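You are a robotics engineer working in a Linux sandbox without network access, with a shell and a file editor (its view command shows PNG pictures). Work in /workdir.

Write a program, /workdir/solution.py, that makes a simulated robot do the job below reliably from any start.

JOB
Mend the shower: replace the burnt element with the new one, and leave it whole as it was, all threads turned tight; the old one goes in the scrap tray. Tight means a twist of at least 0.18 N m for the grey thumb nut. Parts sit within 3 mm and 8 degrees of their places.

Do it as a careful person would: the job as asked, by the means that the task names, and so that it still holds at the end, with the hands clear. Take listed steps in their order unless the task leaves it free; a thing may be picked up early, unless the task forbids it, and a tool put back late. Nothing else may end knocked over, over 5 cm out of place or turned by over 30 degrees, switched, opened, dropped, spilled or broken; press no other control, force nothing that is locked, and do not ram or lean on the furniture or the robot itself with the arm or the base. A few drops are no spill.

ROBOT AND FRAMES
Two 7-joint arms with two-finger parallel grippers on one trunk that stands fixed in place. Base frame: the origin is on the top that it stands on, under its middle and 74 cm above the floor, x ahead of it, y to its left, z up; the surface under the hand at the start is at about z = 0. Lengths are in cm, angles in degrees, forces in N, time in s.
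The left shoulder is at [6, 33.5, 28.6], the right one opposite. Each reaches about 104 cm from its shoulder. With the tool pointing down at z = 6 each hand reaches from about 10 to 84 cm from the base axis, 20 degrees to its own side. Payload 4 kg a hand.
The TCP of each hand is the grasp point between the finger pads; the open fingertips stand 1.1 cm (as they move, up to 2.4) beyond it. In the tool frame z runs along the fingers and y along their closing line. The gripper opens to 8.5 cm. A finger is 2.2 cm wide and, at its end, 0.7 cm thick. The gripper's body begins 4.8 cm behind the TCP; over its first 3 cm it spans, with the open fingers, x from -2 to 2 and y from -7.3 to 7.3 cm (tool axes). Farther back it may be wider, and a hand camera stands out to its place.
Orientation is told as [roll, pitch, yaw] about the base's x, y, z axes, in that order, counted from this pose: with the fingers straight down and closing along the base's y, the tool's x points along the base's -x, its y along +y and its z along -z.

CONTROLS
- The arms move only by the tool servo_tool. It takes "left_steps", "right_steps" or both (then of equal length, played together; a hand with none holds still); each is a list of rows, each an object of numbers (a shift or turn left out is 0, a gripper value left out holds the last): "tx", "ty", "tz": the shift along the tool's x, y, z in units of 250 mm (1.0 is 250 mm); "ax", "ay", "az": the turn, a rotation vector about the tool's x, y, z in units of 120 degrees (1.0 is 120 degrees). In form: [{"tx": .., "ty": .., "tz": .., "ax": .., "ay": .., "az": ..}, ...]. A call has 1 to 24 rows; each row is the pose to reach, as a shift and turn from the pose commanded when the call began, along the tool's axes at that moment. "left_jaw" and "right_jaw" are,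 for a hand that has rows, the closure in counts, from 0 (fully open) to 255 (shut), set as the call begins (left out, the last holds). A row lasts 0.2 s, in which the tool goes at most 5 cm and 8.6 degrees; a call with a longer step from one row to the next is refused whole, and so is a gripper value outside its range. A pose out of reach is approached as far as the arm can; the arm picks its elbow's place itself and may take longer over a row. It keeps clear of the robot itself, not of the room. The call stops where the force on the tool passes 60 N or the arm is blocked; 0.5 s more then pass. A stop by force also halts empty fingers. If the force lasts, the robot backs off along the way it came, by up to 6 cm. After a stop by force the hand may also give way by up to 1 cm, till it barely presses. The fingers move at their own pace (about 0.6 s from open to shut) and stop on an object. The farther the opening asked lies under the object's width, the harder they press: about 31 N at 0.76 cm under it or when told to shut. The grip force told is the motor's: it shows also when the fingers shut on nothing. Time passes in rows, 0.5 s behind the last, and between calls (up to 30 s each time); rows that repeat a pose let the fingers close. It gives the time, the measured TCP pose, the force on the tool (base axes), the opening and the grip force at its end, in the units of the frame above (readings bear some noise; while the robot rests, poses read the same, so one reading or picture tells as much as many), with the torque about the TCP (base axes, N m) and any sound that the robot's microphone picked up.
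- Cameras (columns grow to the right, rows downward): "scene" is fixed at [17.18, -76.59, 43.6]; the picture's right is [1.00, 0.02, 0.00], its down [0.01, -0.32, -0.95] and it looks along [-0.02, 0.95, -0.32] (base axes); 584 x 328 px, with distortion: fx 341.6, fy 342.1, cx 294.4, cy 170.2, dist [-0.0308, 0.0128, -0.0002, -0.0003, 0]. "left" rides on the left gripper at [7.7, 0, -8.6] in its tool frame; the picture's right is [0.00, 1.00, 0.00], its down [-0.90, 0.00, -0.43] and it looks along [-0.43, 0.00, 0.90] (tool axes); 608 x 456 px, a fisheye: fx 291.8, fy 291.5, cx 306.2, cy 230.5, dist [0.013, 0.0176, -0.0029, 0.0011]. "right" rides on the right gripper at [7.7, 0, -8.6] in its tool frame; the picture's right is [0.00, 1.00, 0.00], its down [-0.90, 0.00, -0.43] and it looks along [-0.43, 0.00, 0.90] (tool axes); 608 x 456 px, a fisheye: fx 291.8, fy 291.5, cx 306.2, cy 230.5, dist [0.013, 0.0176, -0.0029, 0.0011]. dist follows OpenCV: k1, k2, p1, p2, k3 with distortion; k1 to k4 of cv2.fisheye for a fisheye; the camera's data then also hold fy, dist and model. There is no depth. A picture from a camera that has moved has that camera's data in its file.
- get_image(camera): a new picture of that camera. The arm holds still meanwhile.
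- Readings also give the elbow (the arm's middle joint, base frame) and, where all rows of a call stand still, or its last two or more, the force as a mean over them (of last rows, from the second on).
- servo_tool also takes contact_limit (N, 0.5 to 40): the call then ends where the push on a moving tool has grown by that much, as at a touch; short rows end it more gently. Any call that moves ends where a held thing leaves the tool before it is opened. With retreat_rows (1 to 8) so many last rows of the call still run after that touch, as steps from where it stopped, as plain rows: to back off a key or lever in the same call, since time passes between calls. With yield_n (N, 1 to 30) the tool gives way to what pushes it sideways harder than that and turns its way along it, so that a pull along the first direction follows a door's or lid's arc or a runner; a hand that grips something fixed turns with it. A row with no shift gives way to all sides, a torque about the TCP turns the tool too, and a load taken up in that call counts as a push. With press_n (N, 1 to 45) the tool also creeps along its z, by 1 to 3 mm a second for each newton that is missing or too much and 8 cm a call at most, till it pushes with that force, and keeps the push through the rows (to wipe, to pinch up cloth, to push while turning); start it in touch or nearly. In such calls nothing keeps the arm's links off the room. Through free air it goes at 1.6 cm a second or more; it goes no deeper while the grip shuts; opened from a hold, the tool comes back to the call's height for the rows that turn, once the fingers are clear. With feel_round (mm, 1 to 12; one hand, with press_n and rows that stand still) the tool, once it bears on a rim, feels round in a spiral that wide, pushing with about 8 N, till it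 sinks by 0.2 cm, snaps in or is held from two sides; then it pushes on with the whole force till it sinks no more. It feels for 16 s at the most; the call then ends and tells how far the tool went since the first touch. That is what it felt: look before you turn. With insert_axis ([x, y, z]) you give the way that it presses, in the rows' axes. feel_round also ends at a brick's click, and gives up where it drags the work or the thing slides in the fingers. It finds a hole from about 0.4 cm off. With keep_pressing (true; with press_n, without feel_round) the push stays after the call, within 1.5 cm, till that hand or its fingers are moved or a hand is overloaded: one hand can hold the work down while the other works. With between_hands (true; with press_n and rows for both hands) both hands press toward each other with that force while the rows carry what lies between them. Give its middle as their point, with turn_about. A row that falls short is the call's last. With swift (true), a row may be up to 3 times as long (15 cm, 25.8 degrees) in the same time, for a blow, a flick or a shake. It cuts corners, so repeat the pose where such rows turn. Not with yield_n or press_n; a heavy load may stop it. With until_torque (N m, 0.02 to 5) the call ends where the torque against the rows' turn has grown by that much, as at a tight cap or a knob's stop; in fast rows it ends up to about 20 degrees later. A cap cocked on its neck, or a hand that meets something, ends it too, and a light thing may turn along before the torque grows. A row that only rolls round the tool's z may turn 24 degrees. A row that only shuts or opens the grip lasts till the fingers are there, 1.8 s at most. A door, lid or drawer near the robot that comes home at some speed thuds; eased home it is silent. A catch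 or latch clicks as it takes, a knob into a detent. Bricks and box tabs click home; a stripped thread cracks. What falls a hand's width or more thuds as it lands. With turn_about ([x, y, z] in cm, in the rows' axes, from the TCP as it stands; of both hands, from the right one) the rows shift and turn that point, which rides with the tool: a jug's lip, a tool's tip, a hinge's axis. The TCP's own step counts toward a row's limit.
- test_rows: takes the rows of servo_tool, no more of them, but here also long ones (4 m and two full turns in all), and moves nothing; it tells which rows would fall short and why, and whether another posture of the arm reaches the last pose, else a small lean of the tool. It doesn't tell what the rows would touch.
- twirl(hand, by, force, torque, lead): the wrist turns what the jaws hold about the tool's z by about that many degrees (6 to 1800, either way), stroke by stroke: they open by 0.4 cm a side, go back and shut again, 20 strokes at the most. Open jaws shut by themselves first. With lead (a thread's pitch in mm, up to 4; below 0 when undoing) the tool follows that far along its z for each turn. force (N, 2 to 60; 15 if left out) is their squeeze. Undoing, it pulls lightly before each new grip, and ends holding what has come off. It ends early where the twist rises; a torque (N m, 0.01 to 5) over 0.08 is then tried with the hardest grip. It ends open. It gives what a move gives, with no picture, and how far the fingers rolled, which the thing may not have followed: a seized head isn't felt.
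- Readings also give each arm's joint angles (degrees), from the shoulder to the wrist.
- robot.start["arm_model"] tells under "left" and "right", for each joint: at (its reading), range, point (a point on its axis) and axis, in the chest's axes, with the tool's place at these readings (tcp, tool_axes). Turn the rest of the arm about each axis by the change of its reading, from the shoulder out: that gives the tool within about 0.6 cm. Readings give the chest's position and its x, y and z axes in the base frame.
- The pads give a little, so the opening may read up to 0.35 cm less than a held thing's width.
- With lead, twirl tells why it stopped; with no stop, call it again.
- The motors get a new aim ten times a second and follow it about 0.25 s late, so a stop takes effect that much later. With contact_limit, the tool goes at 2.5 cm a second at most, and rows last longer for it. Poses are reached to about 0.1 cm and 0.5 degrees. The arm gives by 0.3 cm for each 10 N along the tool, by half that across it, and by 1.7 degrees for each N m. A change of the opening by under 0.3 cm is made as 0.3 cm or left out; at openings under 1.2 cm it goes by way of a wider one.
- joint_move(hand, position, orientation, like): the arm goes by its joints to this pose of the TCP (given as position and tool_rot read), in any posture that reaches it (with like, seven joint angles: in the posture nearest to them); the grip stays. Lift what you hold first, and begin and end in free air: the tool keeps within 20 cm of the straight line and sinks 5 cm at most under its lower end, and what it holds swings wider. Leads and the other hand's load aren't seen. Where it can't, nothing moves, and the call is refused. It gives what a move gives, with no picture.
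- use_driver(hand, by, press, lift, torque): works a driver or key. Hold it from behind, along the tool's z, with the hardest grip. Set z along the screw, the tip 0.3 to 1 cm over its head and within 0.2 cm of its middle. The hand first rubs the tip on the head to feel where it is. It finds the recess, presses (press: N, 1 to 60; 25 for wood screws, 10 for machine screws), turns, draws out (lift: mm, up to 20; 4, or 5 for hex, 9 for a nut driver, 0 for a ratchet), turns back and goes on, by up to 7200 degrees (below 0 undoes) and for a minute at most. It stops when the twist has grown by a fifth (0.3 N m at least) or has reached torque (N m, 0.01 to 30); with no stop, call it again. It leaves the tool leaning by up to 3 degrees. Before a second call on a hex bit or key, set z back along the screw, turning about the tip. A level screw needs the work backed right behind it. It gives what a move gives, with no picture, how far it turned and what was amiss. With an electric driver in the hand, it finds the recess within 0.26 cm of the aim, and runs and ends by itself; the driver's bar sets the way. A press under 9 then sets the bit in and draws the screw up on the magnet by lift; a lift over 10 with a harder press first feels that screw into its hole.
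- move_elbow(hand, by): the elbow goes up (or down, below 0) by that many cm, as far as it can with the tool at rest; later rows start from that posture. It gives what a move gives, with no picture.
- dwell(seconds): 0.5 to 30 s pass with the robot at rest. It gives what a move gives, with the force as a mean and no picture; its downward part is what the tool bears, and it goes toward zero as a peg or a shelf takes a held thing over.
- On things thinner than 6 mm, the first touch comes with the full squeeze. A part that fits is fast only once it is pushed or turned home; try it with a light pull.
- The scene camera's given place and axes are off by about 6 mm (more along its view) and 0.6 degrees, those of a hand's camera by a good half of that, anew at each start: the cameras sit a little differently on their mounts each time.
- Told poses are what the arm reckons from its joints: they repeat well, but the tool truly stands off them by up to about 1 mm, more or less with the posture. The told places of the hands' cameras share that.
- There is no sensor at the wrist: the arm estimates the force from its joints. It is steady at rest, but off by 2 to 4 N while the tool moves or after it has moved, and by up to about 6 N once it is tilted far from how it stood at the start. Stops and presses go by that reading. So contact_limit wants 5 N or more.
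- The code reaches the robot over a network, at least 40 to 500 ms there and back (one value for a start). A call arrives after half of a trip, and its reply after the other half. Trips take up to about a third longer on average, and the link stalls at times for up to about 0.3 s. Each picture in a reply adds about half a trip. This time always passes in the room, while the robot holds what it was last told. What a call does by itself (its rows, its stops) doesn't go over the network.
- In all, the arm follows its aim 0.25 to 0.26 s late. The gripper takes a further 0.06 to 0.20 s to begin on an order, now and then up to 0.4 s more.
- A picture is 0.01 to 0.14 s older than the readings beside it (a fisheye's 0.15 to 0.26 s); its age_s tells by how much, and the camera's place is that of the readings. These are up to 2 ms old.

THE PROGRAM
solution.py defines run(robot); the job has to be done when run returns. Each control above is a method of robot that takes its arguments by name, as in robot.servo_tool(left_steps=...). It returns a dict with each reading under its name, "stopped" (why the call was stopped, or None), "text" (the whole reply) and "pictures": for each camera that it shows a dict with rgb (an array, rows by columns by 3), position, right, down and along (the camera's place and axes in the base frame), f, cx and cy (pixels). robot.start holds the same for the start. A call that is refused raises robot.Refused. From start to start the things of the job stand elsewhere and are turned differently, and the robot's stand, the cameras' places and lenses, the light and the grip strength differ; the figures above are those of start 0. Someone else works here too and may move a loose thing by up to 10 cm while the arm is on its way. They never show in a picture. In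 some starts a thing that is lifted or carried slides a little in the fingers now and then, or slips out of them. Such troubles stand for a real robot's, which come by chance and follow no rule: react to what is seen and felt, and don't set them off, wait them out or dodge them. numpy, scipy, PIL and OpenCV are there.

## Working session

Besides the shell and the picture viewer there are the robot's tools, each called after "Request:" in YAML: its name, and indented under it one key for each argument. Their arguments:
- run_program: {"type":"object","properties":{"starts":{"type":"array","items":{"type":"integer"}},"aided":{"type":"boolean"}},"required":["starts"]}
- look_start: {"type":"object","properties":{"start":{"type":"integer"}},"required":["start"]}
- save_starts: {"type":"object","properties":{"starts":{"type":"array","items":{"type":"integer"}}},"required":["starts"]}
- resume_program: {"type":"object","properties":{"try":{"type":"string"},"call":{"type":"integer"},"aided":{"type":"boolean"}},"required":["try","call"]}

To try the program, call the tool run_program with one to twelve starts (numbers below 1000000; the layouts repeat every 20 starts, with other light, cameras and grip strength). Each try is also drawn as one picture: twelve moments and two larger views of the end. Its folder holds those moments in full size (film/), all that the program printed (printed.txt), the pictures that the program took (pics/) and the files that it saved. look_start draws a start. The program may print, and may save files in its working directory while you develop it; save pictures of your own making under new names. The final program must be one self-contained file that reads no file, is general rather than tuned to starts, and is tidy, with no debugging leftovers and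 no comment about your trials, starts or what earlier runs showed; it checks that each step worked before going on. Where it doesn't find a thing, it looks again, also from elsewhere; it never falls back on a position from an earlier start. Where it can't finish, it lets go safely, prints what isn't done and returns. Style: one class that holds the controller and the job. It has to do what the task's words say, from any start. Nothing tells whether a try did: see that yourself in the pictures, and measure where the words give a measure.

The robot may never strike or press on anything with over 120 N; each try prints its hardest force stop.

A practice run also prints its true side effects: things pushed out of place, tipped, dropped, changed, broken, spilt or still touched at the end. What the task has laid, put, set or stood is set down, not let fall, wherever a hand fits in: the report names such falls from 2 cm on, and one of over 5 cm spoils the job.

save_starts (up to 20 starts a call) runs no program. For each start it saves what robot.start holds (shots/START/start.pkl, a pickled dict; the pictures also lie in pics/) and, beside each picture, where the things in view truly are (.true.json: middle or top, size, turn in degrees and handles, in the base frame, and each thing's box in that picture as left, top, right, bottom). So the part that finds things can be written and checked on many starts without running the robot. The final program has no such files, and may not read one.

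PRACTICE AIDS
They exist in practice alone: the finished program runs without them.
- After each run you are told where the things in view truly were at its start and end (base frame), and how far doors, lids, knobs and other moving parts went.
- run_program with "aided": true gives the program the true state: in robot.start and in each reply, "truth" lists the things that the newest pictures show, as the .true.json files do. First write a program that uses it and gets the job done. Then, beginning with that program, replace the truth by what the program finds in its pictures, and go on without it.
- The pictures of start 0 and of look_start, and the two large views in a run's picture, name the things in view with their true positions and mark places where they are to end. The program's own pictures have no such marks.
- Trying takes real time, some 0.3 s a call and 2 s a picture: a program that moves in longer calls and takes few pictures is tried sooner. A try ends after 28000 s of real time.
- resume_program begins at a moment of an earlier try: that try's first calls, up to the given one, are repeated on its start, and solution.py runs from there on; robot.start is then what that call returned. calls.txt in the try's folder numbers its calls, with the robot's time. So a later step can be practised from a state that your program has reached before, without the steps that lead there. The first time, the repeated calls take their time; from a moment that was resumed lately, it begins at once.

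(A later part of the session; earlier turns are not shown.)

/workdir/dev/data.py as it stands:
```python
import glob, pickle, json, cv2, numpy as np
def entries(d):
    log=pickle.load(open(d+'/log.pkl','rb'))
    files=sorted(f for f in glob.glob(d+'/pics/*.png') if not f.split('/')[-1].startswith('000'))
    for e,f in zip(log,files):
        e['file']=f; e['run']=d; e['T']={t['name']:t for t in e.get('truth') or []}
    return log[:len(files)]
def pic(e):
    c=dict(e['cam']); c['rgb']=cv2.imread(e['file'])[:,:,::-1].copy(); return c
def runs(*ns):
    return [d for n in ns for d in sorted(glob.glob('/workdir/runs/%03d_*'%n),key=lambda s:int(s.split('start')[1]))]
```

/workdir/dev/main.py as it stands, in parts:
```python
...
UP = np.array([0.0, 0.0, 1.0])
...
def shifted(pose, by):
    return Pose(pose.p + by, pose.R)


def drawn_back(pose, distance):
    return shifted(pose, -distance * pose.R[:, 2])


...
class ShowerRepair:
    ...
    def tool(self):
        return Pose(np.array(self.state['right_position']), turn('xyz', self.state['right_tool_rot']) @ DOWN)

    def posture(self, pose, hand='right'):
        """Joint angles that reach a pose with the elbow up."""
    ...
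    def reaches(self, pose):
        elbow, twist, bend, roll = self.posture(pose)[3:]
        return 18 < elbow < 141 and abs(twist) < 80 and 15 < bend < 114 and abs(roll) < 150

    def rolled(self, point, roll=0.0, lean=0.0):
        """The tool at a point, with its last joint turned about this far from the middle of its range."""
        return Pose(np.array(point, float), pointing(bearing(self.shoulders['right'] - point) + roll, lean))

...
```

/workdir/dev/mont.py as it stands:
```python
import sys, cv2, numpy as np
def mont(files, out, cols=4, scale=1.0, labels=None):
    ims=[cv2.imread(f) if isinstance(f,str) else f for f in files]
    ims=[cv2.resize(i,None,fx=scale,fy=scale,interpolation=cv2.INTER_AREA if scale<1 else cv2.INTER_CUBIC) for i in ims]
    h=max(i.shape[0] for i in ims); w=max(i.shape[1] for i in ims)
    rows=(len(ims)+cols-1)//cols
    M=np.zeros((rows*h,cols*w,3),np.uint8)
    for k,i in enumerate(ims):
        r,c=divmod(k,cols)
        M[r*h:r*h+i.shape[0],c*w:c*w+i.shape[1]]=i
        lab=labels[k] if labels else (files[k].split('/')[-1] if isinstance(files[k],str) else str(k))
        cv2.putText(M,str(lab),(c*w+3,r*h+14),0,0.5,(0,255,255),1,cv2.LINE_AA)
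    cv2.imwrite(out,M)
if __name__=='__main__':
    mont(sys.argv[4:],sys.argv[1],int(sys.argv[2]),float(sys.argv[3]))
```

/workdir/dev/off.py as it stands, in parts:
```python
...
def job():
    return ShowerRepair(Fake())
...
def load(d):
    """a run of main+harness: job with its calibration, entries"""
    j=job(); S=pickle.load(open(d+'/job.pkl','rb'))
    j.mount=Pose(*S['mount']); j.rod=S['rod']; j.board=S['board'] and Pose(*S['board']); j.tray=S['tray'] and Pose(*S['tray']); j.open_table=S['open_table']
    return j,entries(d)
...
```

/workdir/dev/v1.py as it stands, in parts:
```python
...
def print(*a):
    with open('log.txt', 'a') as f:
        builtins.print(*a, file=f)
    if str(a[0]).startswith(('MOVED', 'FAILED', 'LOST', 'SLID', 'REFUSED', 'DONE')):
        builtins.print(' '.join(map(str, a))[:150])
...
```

```bash
cd /workdir && for n in 82 86 87 88; do echo "=== $n"; grep -e INJECT -e "left the tool" -e "pick => False" -e "RAISED Run" -e "seek =>" -e "set_down => False" -e "fit => False" -e "close_on" runs/023_start$n/log.txt | cut -c1-150 | sed -e 's/   */ /g' | head -42; done; grep -c "? test" runs/023*/log.txt
```

```text
=== 82
 87 12 314.2 INJECTED DROP thumb nut P([23.88 -2.47 21.19] yaw -8 up -1.00)
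 130 18 361.1 seek => None P([25.53 -5.61 1.7 ] yaw -1 up 0.00)err [0.08 0.08 0. ] true yaw -96.0 tilt 90
 140 18 374.2 close_on P([26.47 -6.22 3.1 ] yaw -1 up -1.00) => False 
 141 18 375.8 pick => False 
 180 21 404.8 seek => None P([25.58 -5.64 1.7 ] yaw -0 up 0.00)err [0.13 0.06 0. ] true yaw -96.0 tilt 90
 188 21 415.0 close_on P([26.53 -6.24 3.1 ] yaw -0 up -1.00) => False 
 189 21 416.6 pick => False 
 230 24 446.2 seek => None P([25.43 -5.55 1.7 ] yaw 178 up -0.00)err [-0.02 0.12 0. ] true yaw -96.0 tilt 90
 238 24 456.3 close_on P([26.84 -6.2 3.1 ] yaw -2 up -1.00) => False 
 239 24 457.9 pick => False 
 273 27 485.6 seek => None P([25.51 -5.57 1.7 ] yaw -2 up 0.00)err [0.06 0.1 0. ] true yaw -96.0 tilt 90
 281 27 495.6 close_on P([26.92 -6.21 3.1 ] yaw -2 up -1.00) => False 
 282 27 497.4 pick => False 
 322 30 527.9 seek => None P([25.59 -5.68 1.7 ] yaw 12 up 0.00)err [0.12 0.21 0. ] true yaw -96.0 tilt 90
 322 30 527.9 pick RAISED RuntimeError('a place is out of reach')
 322 30 527.9 fetch RAISED RuntimeError('a place is out of reach')
=== 86
 59 12 295.6 INJECTED DROP thumb nut P([19.54 14.57 17.13] yaw -105 up -1.00)
 80 15 321.1 seek => None P([18.57 15.58 0. ] yaw -0 up 1.00)err [-0.13 0.08 0. ] true yaw -145.0 tilt 0
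 96 18 342.4 close_on P([18.67 15.48 2.6 ] yaw -105 up -1.00) => True 
 145 24 408.1 INJECTED DROP chamber P([26.49 -4.99 17.42] yaw -126 up -1.00)
 194 29 475.4 INJECTED DROP burnt element P([ 22.03 -26.92 23.91] yaw 121 up -1.00)
 214 32 497.9 seek => None P([ 22.05 -26.95 0.4 ] yaw -0 up 1.00)err [ 0.05 -0.05 0. ] true yaw 163.0 tilt 0
 229 35 517.3 close_on P([ 22.45 -26.78 5.13] yaw -165 up -0.94) => True 
 281 45 582.3 seek => None P([31.12 9.94 0. ] yaw -36 up 1.00)err [ 0.02 0.04 -0. ] true yaw -66.0 tilt 0
 296 48 601.9 close_on P([31.12 9.92 4.8 ] yaw -120 up -1.00) => True 
 304 49 610.1 INJECTED DROP new element P([30.65 8.37 22.01] yaw -123 up -1.00)
 343 55 657.9 seek => None P([39.12 10.38 1.9 ] yaw 19 up 0.00)err [0. 0.1 0. ] true yaw 111.0 tilt 90
 352 56 670.6 close_on P([40. 10.68 2.72] yaw 19 up -0.98) => True 
 386 61 721.6 seek => None P([ 37.07 -44.97 1.9 ] yaw 46 up -0.00)err [0.04 0.05 0. ] true yaw 135.0 tilt 90
 431 62 745.2 close_on P([ 35.54 -46.55 2.55] yaw -134 up -1.00) => True 
 459 67 781.0 seek => None P([ 37.3 -45.2 1.9] yaw 45 up -0.00)err [ 0.05 -0.06 0. ] true yaw 135.0 tilt 90
 504 68 805.1 close_on P([ 35.75 -46.76 2.55] yaw -135 up -1.00) => True 
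 532 73 840.0 seek => None P([ 38.63 -46.64 1.9 ] yaw 43 up -0.00)err [0.02 0.06 0. ] true yaw -45.0 tilt 90
 577 74 863.6 close_on P([ 37.02 -48.14 2.55] yaw -137 up -1.00) => True 
 605 79 899.1 seek => None P([ 37.13 -45.05 1.9 ] yaw 45 up -0.00)err [-0.02 -0.01 0. ] true yaw -44.0 tilt 90
 650 80 922.4 close_on P([ 35.58 -46.61 2.55] yaw -135 up -1.00) => True 
 680 85 960.5 seek => None P([ 38.15 -45.88 1.9 ] yaw 45 up -0.00)err [-0. -0.03 -0.05] true yaw -44.0 tilt 90
 725 86 985.0 close_on P([ 36.6 -47.43 2.55] yaw -135 up -1.00) => True 
 754 91 1022.6 seek => None P([ 37.62 -45.6 1.9 ] yaw 45 up -0.00)err [-0.03 -0.05 0. ] true yaw -44.0 tilt 90
 799 92 1046.9 close_on P([ 36.07 -47.15 2.55] yaw -135 up -1.00) => True 
 827 97 1082.5 seek => None P([ 37.75 -45.59 1.9 ] yaw 45 up -0.00)err [-0.01 -0.05 0. ] true yaw -45.0 tilt 90
 872 98 1106.5 close_on P([ 36.19 -47.15 2.55] yaw -135 up -1.00) => True 
 876 99 1111.6 ! servo_tool {} -> stopped in row 4 (right hand): the held thing left the tool; the commanded pose is now the measured one None (
 908 105 1153.4 seek => None P([ 41.76 -45.23 1.9 ] yaw 14 up 0.00)err [-0.11 0. 0. ] true yaw 105.0 tilt 90
 917 106 1166.4 close_on P([ 43.32 -44.84 2.79] yaw -166 up -0.87) => True 
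 948 111 1215.4 seek => None P([ 53.97 -48.47 4.4 ] yaw -105 up -1.00)err [-0.03 0.03 0. ] true yaw 180.0 tilt 180
 961 112 1237.8 close_on P([ 53.88 -48.8 2.79] yaw 75 up -0.87) => True 
1059 117 1347.9 seek => None P([ 53.54 -50.54 1.9 ] yaw 78 up 0.00)err [-0.01 0.02 0.05] true yaw -15.0 tilt 90
1070 118 1363.2 close_on P([ 54.1 -47.88 2.79] yaw -102 up -0.87) => True 
1310 123 1569.3 seek => None P([ 54.03 -48.49 0. ] yaw 120 up 1.00)err [0.03 0.01 0. ] true yaw -31.0 tilt 0
1333 126 1592.4 close_on P([ 54.02 -48.49 4.8 ] yaw -165 up -1.00) => True 
1388 134 1674.1 close_on P([ 38.98 -33.41 5.2 ] yaw 180 up -1.00) => True 
1435 141 1735.7 close_on P([36.04 23.63 7.47] yaw -120 up -1.00) => True 
1474 147 1786.2 close_on P([19.37 14.43 2.6 ] yaw -105 up -1.00) => True 
1478 148 1790.8 INJECTED DROP thumb nut P([19.35 14.42 7.11] yaw -105 up -1.00)
1568 151 1872.8 seek => None P([20.95 14.07 0. ] yaw -0 up 1.00)err [-0.15 0.17 0. ] true yaw -152.0 tilt 0
1591 154 1897.1 close_on P([21.03 13.91 2.6 ] yaw -90 up -1.00) => True 
=== 87
 65 12 311.0 INJECTED DROP thumb nut P([22.49 20.55 17.11] yaw -105 up -1.00)
 84 15 332.1 seek => None P([22.55 21.47 0. ] yaw -0 up 1.00)err [-0.15 0.17 0. ] true yaw -2.0 tilt 0
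 99 18 349.6 close_on P([22.64 21.32 2.6 ] yaw -105 up -1.00) => True 
 219 36 496.2 seek => None P([ 10.26 -13.65 0.4 ] yaw -49 up 1.00)err [-0.04 0.05 -0. ] true yaw -151.0 tilt 0
 238 40 517.4 seek => None P([ 9.21 -1.47 0. ] yaw -4 up 1.00)err [0.01 0.03 0. ] true yaw -154.0 tilt 0
 254 43 538.6 close_on P([ 9.21 -1.49 4.8 ] yaw 180 up -1.00) => True 
 261 44 544.8 INJECTED DROP new element P([ 9.22 -1.47 18.04] yaw 180 up -1.00)
 333 59 635.4 seek RAISED RuntimeError('the new element is nowhere to be seen')
 333 59 635.4 recover RAISED RuntimeError('the new element is nowhere to be seen')
=== 88
 67 12 309.5 INJECTED DROP thumb nut P([23.99 17.32 21.95] yaw -58 up -1.00)
 103 18 345.3 seek => None P([39.57 25.1 1.9 ] yaw -180 up -1.00)err [-0.03 -0. 0. ] true yaw -176.0 tilt 180
 112 19 355.7 close_on P([38.53 24.82 2.83] yaw 15 up -0.87) => True 
 152 24 397.5 seek => None P([27.5 20.1 1.7] yaw 176 up -0.00)err [-0.05 -0.07 -0.05] true yaw -90.0 tilt 90
 162 25 411.3 close_on P([28.45 20.03 2.59] yaw 176 up -1.00) => True 
 194 30 437.6 seek => None P([21.77 28.69 1.7 ] yaw -39 up 0.00)err [ 0.01 -0.01 0. ] true yaw -134.0 tilt 90
 251 31 452.0 close_on P([22.51 28.09 2.59] yaw -39 up -1.00) => True 
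 279 36 479.6 seek => None P([26.27 25.21 1.7 ] yaw 29 up -0.00)err [-0.26 -0.35 0.05] true yaw 121.0 tilt 90
 288 37 490.5 close_on P([24.87 24.43 2.83] yaw 29 up -0.87) => True 
 608 42 635.2 seek => None P([28.71 20.59 0. ] yaw 180 up 1.00)err [0.11 0.09 0. ] true yaw -165.0 tilt 0
 625 45 650.0 close_on P([28.53 20.56 2.6 ] yaw -120 up -1.00) => True 
2553 63 1481.7 seek => None P([ 11.47 -14.96 0.4 ] yaw 23 up 1.00)err [ 0.07 -0.06 -0. ] true yaw -69.0 tilt 0
2616 67 1538.3 seek => None P([ 6.03 15.34 0. ] yaw 9 up 1.00)err [-0.07 0.04 0. ] true yaw 99.0 tilt 0
2639 70 1556.0 close_on P([ 6.02 15.32 4.8 ] yaw -45 up -1.00) => True 
2652 71 1568.9 INJECTED DROP new element P([19.19 6.4 23.6 ] yaw 105 up -1.00)
3353 75 1848.9 seek => None P([19.49 3.53 11.2 ] yaw 128 up 0.00)err [-0.56 -2.54 0.95] true yaw -16.0 tilt 36
3366 75 1863.3 close_on P([17.46 6.13 12.6 ] yaw 128 up -1.00) => False 
3367 75 1864.7 pick => False 
3443 84 1935.0 seek RAISED RuntimeError('the new element is nowhere to be seen')
3443 84 1935.0 fetch RAISED RuntimeError('the new element is nowhere to be seen')
runs/023_start75/log.txt:13
runs/023_start77/log.txt:13
runs/023_start79/log.txt:1
runs/023_start82/log.txt:93
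runs/023_start83/log.txt:3
runs/023_start84/log.txt:15
runs/023_start85/log.txt:14
runs/023_start86/log.txt:479
runs/023_start87/log.txt:1
runs/023_start88/log.txt:1943
runs/023_start89/log.txt:1
runs/023_start90/log.txt:11
```

```bash
cd /workdir && sed -n '/^ 288 /,/^ 330 /p' runs/023_start88/log.txt | grep -v -e "^l" -e '^$' | cut -c1-260 | sed -e 's/   */ /g' | head -24; echo ...; sed -n '/^ 625 /,/^ 660 /p' runs/023_start88/log.txt | grep -v -e "^l" -e '^$' | cut -c1-260 | sed -e 's/   */ /g' | head -30; cd dev; python3 - <<'P'
from off import *
j,E=load('/workdir/runs/023_start88')
for i,e in enumerate(E):
    if 36<=i<=66:
        j.state=e['state']; print(i+1,e['n'],e['tag'][-40:],np.array(e['state']['right_joint angles']),j.posture(j.tool()).round(0),e['state']['right_elbow'])
print(j.robot.start['arm_model']['right']['range'])
P
```

```text
 288 37 490.5 fit_face thumb nut => (1.21,P([26.97 24.95 1.7 ] yaw 29 up -0.00)) 
 288 37 490.5 take_hold P([26.27 25.21 1.7 ] yaw 29 up -0.00) => None hold [-0.79 -0.03 1.84] err [-0.26 -0.15 0.05] true yaw 119.0 tilt 90
 288 37 490.5 close_on P([24.87 24.43 2.83] yaw 29 up -0.87) => True 
 291 38 492.7 check_hold => None hold [-0.79 -0.03 1.84] P([24.98 24.4 4.16] yaw 29 up -0.00)err [-0.25 -0.16 0.06] true yaw 119.0 tilt 90
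 292 38 494.2 pick => True 
 292 38 494.2 park thumb nut
 292 38 494.2 set_down [44] (60) 1.80
 293 38 494.2 ? test 5 right hand would fall short: row 3, 4, 5 (row 3: the arm would meet the other arm; short by 1.0 cm and 172.0 degrees; another posture of the arm reaches the last pose)
 294 38 494.2 ? test 8 right hand would fall short: row 4, 5, 6, 7, 8 (row 4: joint 6, 7 at its end (1 is at the shoulder); short by 0.2 cm and 26.0 degrees; another posture of the arm reaches the last pose)
 294 38 494.2 choose -12.21 P([27.3 20.47 2.12] yaw 180 up -0.50) room 1.0 J7 -149
 295 38 494.2 ? test 5 right hand would fall short: row 3, 4, 5 (row 3: joint 7 at its end (1 is at the shoulder); short by 0.4 cm and 63.0 degrees; another posture of the arm reaches the last pose)
 296 38 494.2 ? test 8 right hand would fall short: row 4, 5, 6, 7, 8 (row 4: joint 6, 7 at its end (1 is at the shoulder); short by 0.2 cm and 26.0 degrees; another posture of the arm reaches the last pose)
 301 39 508.2 fit_face thumb nut => (2.09,P([28.43 20.43 4.59] yaw 180 up 1.00)) 
 301 39 508.2 fit_face thumb nut => (2.09,P([28.42 20.44 4.56] yaw 180 up 1.00)) 
 301 39 508.2 take_hold P([28.43 20.43 4.59] yaw 180 up 1.00) => None hold [-0.79 0.06 1.76] err [-0.17 0.03 0.29] true yaw -164.0 tilt 1
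 301 39 508.2 check_hold => None hold [-0.79 0.06 1.76] P([28.43 20.43 4.59] yaw 180 up 1.00)err [-0.17 0.03 0.29] true yaw -164.0 tilt 1
 303 39 512.1 ! servo_tool {'contact_limit': 6} -> stopped in row 10 (right hand): the force on the tool changed by as much as was asked; the commanded pose now lies on the row's line, as far along as the tool got None (27.34,20.58,2.13) gap 3.28 F (-
 303 39 512.1 lower 6 => True z 2.13 foot 0.57
 305 39 514.7 seek thumb nut
 305 39 514.7 look_round [28.47 20.53 0.96]
 306 39 515.6 ! move_elbow {'hand': 'right', 'by': 25} -> None None (18.71,20.52,7.14) gap 5.08 F (0.40,2.30,1.00) J7 33.50 
 307 39 515.6 choose 1.75 P([28.47 20.53 14.96] yaw 167 up -1.00) room 6.3 J7 -80
 308 39 516.6 ! move_elbow {'hand': 'right', 'by': 25} -> None None (18.71,20.52,7.15) gap 5.08 F (0.30,2.40,1.00) J7 33.50 
 313 40 522.1 ! move_elbow {'hand': 'right', 'by': 25} -> None None (28.49,20.58,14.92) gap 5.08 F (1.10,1.40,-0.60) J7 91.40 
...
 625 45 650.0 fit_face thumb nut => (1.68,P([28.55 20.52 0. ] yaw 180 up 1.00)) 
 625 45 650.0 take_hold P([28.55 20.52 0. ] yaw 180 up 1.00) => None hold [-0.06 -0.03 2.59] err [-0.05 0.02 -0. ] true yaw -165.0 tilt 0
 625 45 650.0 close_on P([28.53 20.56 2.6 ] yaw -120 up -1.00) => True 
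 628 46 652.1 fit_face thumb nut => (1.79,P([28.44 20.57 3.03] yaw 179 up 1.00)) 
 628 46 652.1 fit_face thumb nut => (1.79,P([28.45 20.57 3.05] yaw 179 up 1.00)) 
 628 46 652.1 take_hold P([28.44 20.57 3.03] yaw 179 up 1.00) => None hold [-0.06 -0.04 2.61] err [-0.15 -0.04 -0.02] true yaw -165.0 tilt 1
 628 46 652.1 check_hold => None hold [-0.06 -0.04 2.61] P([28.44 20.57 3.03] yaw 179 up 1.00)err [-0.15 -0.04 -0.02] true yaw -165.0 tilt 1
 629 46 653.8 pick => True 
 629 46 653.8 fetch => None 
 629 46 653.8 park thumb nut
 629 46 653.8 set_down [44] (0) 1.80
 630 46 655.5 ! move_elbow {'hand': 'right', 'by': 25} -> None None (28.47,20.55,14.58) gap 3.28 F (1.90,0.70,-1.10) J7 164.40 
 631 46 655.5 choose -16.98 P([25.54 25.05 2.62] yaw -105 up -1.00) room 7.9 J7 4
 632 46 656.4 ! move_elbow {'hand': 'right', 'by': 25} -> None None (28.48,20.54,14.56) gap 3.28 F (1.90,0.70,-1.10) J7 164.40 
 636 47 659.1 fit_face thumb nut => (1.90,P([25.54 24.96 4.06] yaw -165 up 1.00)) 
 636 47 659.1 fit_face thumb nut => (1.90,P([25.54 24.96 4.05] yaw -165 up 1.00)) 
 636 47 659.1 take_hold P([25.54 24.96 4.06] yaw -165 up 1.00) => None hold [-0.06 -0.02 2.6 ] err [-0.06 -0.04 -0.04] true yaw -150.0 tilt 1
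 636 47 659.1 check_hold => None hold [-0.06 -0.02 2.6 ] P([25.54 24.96 4.06] yaw -165 up 1.00)err [-0.06 -0.04 -0.04] true yaw -150.0 tilt 1
 638 47 662.3 ! servo_tool {'contact_limit': 6} -> stopped in row 7 (right hand): the force on the tool changed by as much as was asked; the commanded pose now lies on the row's line, as far along as the tool got None (25.54,25.07,2.60) gap 3.28 F (0.9
 638 47 662.3 lower 6 => True z 2.60 foot -0.00
 642 48 666.0 fit_face thumb nut => (1.50,P([25.57 25.11 0.01] yaw -166 up 1.00)) 
 642 48 666.0 sight thumb nut => P([25.57 25.11 0.01] yaw -166 up 1.00) err [-0.03 0.11 0.01] true yaw -150.0 tilt 0
 642 48 666.0 set_down => True 
 642 48 666.0 park => True 
 642 48 666.0 take_off rose
 644 48 668.5 ! move_elbow {'hand': 'right', 'by': 25} -> None None (25.46,25.01,12.57) gap 5.08 F (1.60,0.60,-0.80) J7 170.60 
 653 48 678.7 take_hold P([21.45 4.94 9.3 ] yaw -0 up 1.00) => None hold [-0.08 0.02 7.45] err [-0.05 -0.06 -0. ] true yaw -90.0 tilt 0
 657 49 682.9 fit_face rose => (2.56,P([21.47 4.97 18.91] yaw -0 up 1.00)) 
 657 49 682.9 fit_face rose => (2.56,P([21.48 4.98 18.91] yaw -0 up 1.00)) 
 657 49 682.9 take_hold P([21.47 4.97 18.91] yaw -0 up 1.00) => None hold [-0.08 0.02 7.45] err [-0.03 -0.03 0.01] true yaw -90.0 tilt 0
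37 288 mb nut/pick thumb nut/close_on thumb nut [79.7 50.6 -6.7 94.5 63.4 32.9 71.6] [84. 50.  0. 95. 57. 29. 75.] [12.28, -1.09, 55.31]
38 291 etch thumb nut/pick thumb nut/check_hold [80.1 47.2 -8.  96.4 62.  34.9 72.3] [85. 47.  0. 97. 55. 31. 77.] [11.81, -2.7, 57.19]
39 301 b nut/park thumb nut/set_down/check_hold [ 101.3   62.3    9.4   86.4 -117.8  -62.    37.4] [  96.   62.    0.   86.   69.   68. -146.] [-0.79, 3.72, 48.1]
40 312 b nut/set_down/seek thumb nut/look_round [  51.3   48.9  -33.5   68.6 -153.5  -70.    82.6] [ 67.  44.   0.  70.   0.  66. -80.] [26.2, -8.79, 56.49]
41 319 b nut/set_down/seek thumb nut/look_round [  46.1   52.3  -46.3   68.8 -143.2  -73.1  156.3] [67. 44.  0. 70.  0. 66. -0.] [29.39, -9.69, 54.69]
42 608 b nut/set_down/seek thumb nut/look_round [  58.7   45.4  -16.9   69.7 -167.   -66.6  171.2] [67. 44.  0. 70.  0. 66. -0.] [22.01, -7.8, 58.2]
43 617 umb nut/pick thumb nut/home_in thumb nut [  55.2   47.2  -23.9   68.8 -161.5  -67.8  160.8] [67. 45.  0. 69. -0. 66. -7.] [24.01, -8.1, 57.3]
44 620 umb nut/pick thumb nut/home_in thumb nut [  49.2   56.   -36.8   73.9 -145.3  -61.   149.6] [67. 50.  0. 75.  0. 55. -7.] [29.22, -7.21, 52.4]
45 625 mb nut/pick thumb nut/close_on thumb nut [  49.7   59.6  -35.9   74.8 -142.7  -57.5  148. ] [67. 54.  0. 76.  0. 51. -7.] [29.81, -5.9, 50.19]
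46 628 etch thumb nut/pick thumb nut/check_hold [  48.7   57.4  -38.    73.9 -144.   -60.8  148.7] [67. 51.  0. 75. -0. 54. -7.] [29.8, -7.0, 51.59]
47 636 park thumb nut/set_down/check_hold [  55.9   59.2  -35.2   65.  -147.1  -65.4  164.3] [71. 54.  0. 66. -0. 60.  4.] [26.72, -3.61, 50.5]
48 642 park thumb nut/set_down [  53.    57.3  -45.2   62.1 -141.4  -74.2  161.1] [72. 50.  0. 63.  0. 67.  3.] [27.7, -5.3, 51.7]
49 657 take_off rose/check_hold [  23.    31.4  -69.5   94.5 -149.8  -75.   150.3] [68. 16.  0. 96. -0. 68.  0.] [26.1, -25.5, 64.79]
50 666 park rose/set_down/check_hold [ -71.4   56.9  -86.7  121.1 -117.8  -71.   120.9] [-22.  21.   0. 123.  -0.  36.   7.] [16.1, -66.39, 52.08]
51 672 park rose/set_down [ -74.3   51.8  -93.3  115.6 -126.4  -77.   127. ] [-22.  14.   0. 117.   0.  49.   7.] [13.71, -64.8, 55.11]
52 687 take_off chamber/check_hold [  21.9   37.3  -75.3   97.  -142.9  -75.3  143.9] [68. 18.  0. 99. -0. 64.  1.] [29.6, -24.61, 62.38]
53 695 park chamber/set_down/check_hold [  41.9   60.   -45.2   63.5 -139.5  -70.9  155.9] [61. 52.  0. 65. -0. 63. -1.] [33.38, -9.41, 50.0]
54 701 park chamber/set_down [  42.1   57.   -48.6   58.8 -139.7  -79.   156.9] [61. 49.  0. 60.  0. 71. -1.] [32.5, -10.08, 51.9]
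55 715 take_off burnt element/check_hold [  25.6   31.4  -64.2   97.5 -150.3  -70.1  150.7] [68. 18.  0. 99. -0. 63.  0.] [25.7, -24.51, 64.82]
56 724 scrap burnt element/look_round [ -39.8    7.2 -116.7  136.7 -171.2  -47.1   92.4] [ 76.  -5.   0. 138.   0.  47. -80.] [8.7, -37.12, 70.39]
57 731 scrap burnt element/look_round [  -7.9   26.9 -106.6  137.  -148.   -55.5  135.8] [ 76.  -5.   0. 138.  -0.  46.   0.] [24.11, -36.91, 66.39]
58 739 scrap burnt element/look_round [ -64.9    5.  -137.7  137.3 -175.4  -46.4 -100.4] [ 76.  -5.   0. 138.  -0.  47.  80.] [5.89, -36.61, 70.5]
59 779 scrap burnt element/set_down/check_hold [-101.1  -21.1 -175.5  133.6 -175.2  -40.8 -168.6] [ 80.  21.   0. 134.   5.  41.   6.] [7.1, -17.7, 67.79]
60 785 scrap burnt element/set_down [ -98.4  -15.8 -174.7  125.  -175.6  -54.8 -169.4] [ 82.  16.   0. 125.   4.  55.   5.] [5.91, -21.41, 69.11]
61 2533 t/set_down/seek burnt element/look_round [ -93.     4.6 -136.6  139.5 -175.5  -43.8 -132.3] [ 47.  -5.   0. 140.  -0.  44.  48.] [4.21, -35.88, 70.61]
62 2546 t/set_down/seek burnt element/look_round [ -41.4    3.7 -114.4  137.8 -175.   -43.7 -171.8] [ 75.  -3.   0. 139.   0.  44.  10.] [6.7, -35.5, 70.59]
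63 2553 t/set_down/seek burnt element/look_round [ -22.3    7.1  -99.5  137.4 -170.1  -44.2 -109.9] [ 75.  -3.   0. 139.  -0.  44.  80.] [9.71, -35.9, 70.4]
64 2560 find_contacts [  23.6   62.  -104.8   97.5 -119.9  -99.5  120.5] [68. 18.  0. 99.  0. 63. -0.] [40.31, -19.5, 48.9]
65 2567  new element/seek new element/look_round [  81.6   32.3  -13.    91.4 -172.1  -57.    93.1] [ 90.  31.   0.  92.  -0.  57. -80.] [9.81, -10.89, 64.18]
66 2574  new element/seek new element/look_round [  56.7   34.8  -51.   102.3 -148.4  -58.7  150.2] [ 90.  25.   0. 103.   0.  52.  -0.] [19.61, -13.69, 63.4]
67 2616  new element/seek new element/look_round [  76.3   33.7  -21.7   91.3 -166.1  -57.8 -142.2] [90. 32.  0. 92. -0. 57. 50.] [12.01, -10.71, 63.69]
[[-175.0, 175.0], [-126.0, 126.0], [-175.0, 175.0], [2.0, 145.0], [-175.0, 175.0], [-117.0, 117.0], [-175.0, 175.0]]
```

```bash
cd /workdir/dev; python3 - <<'P'
from off import *
j=job(); S=j.shoulders['right']
for r in (42,46,50,54,58,62,66):
    for roll in (30,45,60,75,90):
        out=[]
        for lean,back,up in ((60,0,0),(60,10,0),(60,0,12),(60,10,12),(-30,0,0),(-30,12,0),(-30,12,12)):
            p=shifted(drawn_back(j.rolled([S[0]+r,S[1],2.5],roll,lean),back),up*UP); q=j.posture(p)
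            out.append('%3d %4d %3d %4d%s'%(*q[3:],' ' if j.reaches(p) else '*'))
        print(r,roll,'|'.join(out))
P
```

```text
42 30 143 -125  75 -152*|149 -107  64 -148*|147 -117  62 -173*|149  -89  59  174*| 81   11  71   15 | 64    9  91   17 | 53   10 107   20 
42 45 131 -102  62 -165*|133  -82  59 -173*|134  -92  59  173*|132  -70  64  161*| 86   17  66   22 | 70   14  85   25 | 61   14 101   29 
42 60 119  -80  60  179*|116  -63  64  169*|121  -72  63  161*|116  -57  72  153*| 92   23  60   28 | 79   19  79   32 | 70   19  95   38 
42 75 106  -62  65  167*|100  -50  73  159*|108  -58  71  154*|100  -48  83  148 | 99   31  53   33 | 88   24  71   39 | 79   23  87   46 
42 90  93  -49  73  160*| 83  -41  84  153*| 95  -47  81  151*| 83  -41  94  145 |106   40  45   35 | 98   30  62   44 | 89   26  78   53 
46 30 137 -127  71 -160*|145 -111  65 -157*|141 -119  59  179*|145  -96  58  170*| 71   11  77   17 | 51   10  98   19 | 38   11 115   22*
46 45 126 -103  61 -172*|128  -85  59 -178*|129  -93  58  167*|128  -74  63  157*| 76   17  72   24 | 59   14  91   28 | 48   15 107   32 
46 60 113  -81  60  173*|111  -65  65  164*|115  -73  64  156*|111  -59  72  149 | 83   23  65   31 | 69   19  83   35 | 59   19  99   41 
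46 75  99  -63  66  161*| 94  -52  75  154*|102  -59  73  149 | 94  -50  83  144 | 90   30  57   37 | 80   24  74   42 | 70   23  90   49 
46 90  85  -50  76  155*| 75  -43  87  149 | 88  -48  83  146 | 75  -43  96  141 | 98   38  49   41 | 91   29  65   48 | 82   27  80   57 
50 30 131 -128  67 -168*|140 -114  65 -164*|134 -120  56  173*|140 -100  57  166*| 60   11  83   19 | 34   10 107   21 | 11   13 129   27*
50 45 120 -103  60 -179*|123  -87  60  175*|122  -94  57  161*|123  -77  62  153*| 66   16  78   27 | 45   15  98   30 | 31   17 116   35*
50 60 106  -80  61  166*|106  -67  65  160*|109  -73  64  151*|106  -61  72  145 | 73   22  70   34 | 58   19  89   38 | 46   20 104   44 
50 75  92  -63  68  156*| 87  -53  76  150*| 95  -59  74  144 | 87  -52  84  139 | 81   29  62   41 | 70   24  79   45 | 60   24  94   52 
50 90  77  -50  79  149 | 67  -44  90  144 | 79  -49  85  141 | 66  -45  98  136 | 90   36  53   46 | 82   29  68   51 | 73   27  83   60 
54 30 125 -128  63 -174*|134 -116  63 -172*|128 -119  53  168*|134 -103  55  162*| 45   11  92   21 |  0   13 126   26*|  0   15 134   29*
54 45 113 -103  58  173*|118  -89  59  169*|116  -93  56  155*|118  -78  61  149 | 53   16  85   30 | 25   16 109   34 |  0   21 131   43*
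54 60  99  -80  61  160*|100  -68  66  154*|102  -73  64  145 | 99  -63  72  140 | 62   22  76   38 | 44   20  96   42 | 29   22 113   48 
54 75  84  -63  70  150*| 80  -54  78  145 | 87  -60  75  139 | 79  -53  85  135 | 71   28  67   45 | 59   24  84   49 | 48   24  99   56 
54 90  68  -51  82  144 | 56  -46  93  138 | 70  -50  88  136 | 56  -47 101  130 | 81   34  57   51 | 73   29  72   55 | 64   27  86   63 
58 30 118 -128  59  178*|129 -117  60 -178*|121 -118  50  162*|128 -104  52  157*| 24   12 103   23 |  0   13 125   27*|  0   15 133   29*
58 45 106 -102  56  166*|112  -89  59  164*|109  -92  55  150*|112  -79  60  144 | 36   17  94   33 |  0   19 122   40*|  0   21 130   43*
58 60  92  -79  61  153*| 93  -68  67  149 | 94  -73  64  140 | 93  -64  72  136 | 48   22  83   41 | 22   21 106   47 |  0   26 127   57*
58 75  76  -62  72  143 | 71  -55  80  139 | 78  -60  77  134 | 71  -54  87  130 | 60   27  73   49 | 46   24  90   53 | 31   25 106   60 
58 90  57  -52  85  137 | 44  -48  97  131 | 59  -51  91  130 | 43  -49 104  123 | 71   33  61   55 | 63   28  76   59 | 52   27  91   67 
62 30 111 -127  55  172*|122 -117  57  175*|113 -117  47  156*|122 -104  50  153*|  0   13 117   27*|  0   13 125   27*|  0   15 132   30*
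62 45  99 -100  55  159*|106  -89  58  158*|101  -91  53  143*|105  -80  59  140*|  0   19 114   40*|  0   19 122   40*|  0   21 129   44*
62 60  84  -77  61  146 | 86  -68  67  143 | 86  -72  64  134 | 85  -64  72  131 | 30   22  93   46 |  0   23 118   53*|  0   26 126   57*
62 75  66  -62  74  137 | 62  -56  82  133 | 69  -60  78  128 | 61  -55  88  124 | 46   26  80   53 | 26   25  99   58 |  0   29 121   70*
62 90  43  -52  90  130 | 26  -50 103  122 | 46  -52  95  123 | 25  -53 109  114 | 59   31  67   60 | 50   28  82   63 | 38   28  97   72 
66 30 103 -124  51  166*|116 -117  54  169*|106 -114  44  150*|115 -104  48  148*|  0   13 117   27*|  0   13 124   27*|  0   15 132   30*
66 45  91  -97  53  152*| 99  -88  57  151*| 93  -88  52  137*| 99  -79  58  135 |  0   19 114   41*|  0   19 121   41*|  0   21 129   44*
66 60  75  -76  62  139 | 78  -68  68  137 | 78  -71  65  128 | 77  -64  73  126 |  0   23 109   53*|  0   24 117   53*|  0   26 125   58*
66 75  55  -61  76  130 | 50  -56  85  127 | 57  -60  80  122 | 50  -56  91  118 | 26   26  90   59 |  0   27 112   66*|  0   29 120   71*
66 90  23  -53  96  120 |  0  -55 111  108*| 28  -54 100  114 |  0  -58 116  100*| 46   30  73   65 | 34   28  89   69 | 11   30 109   80*
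```

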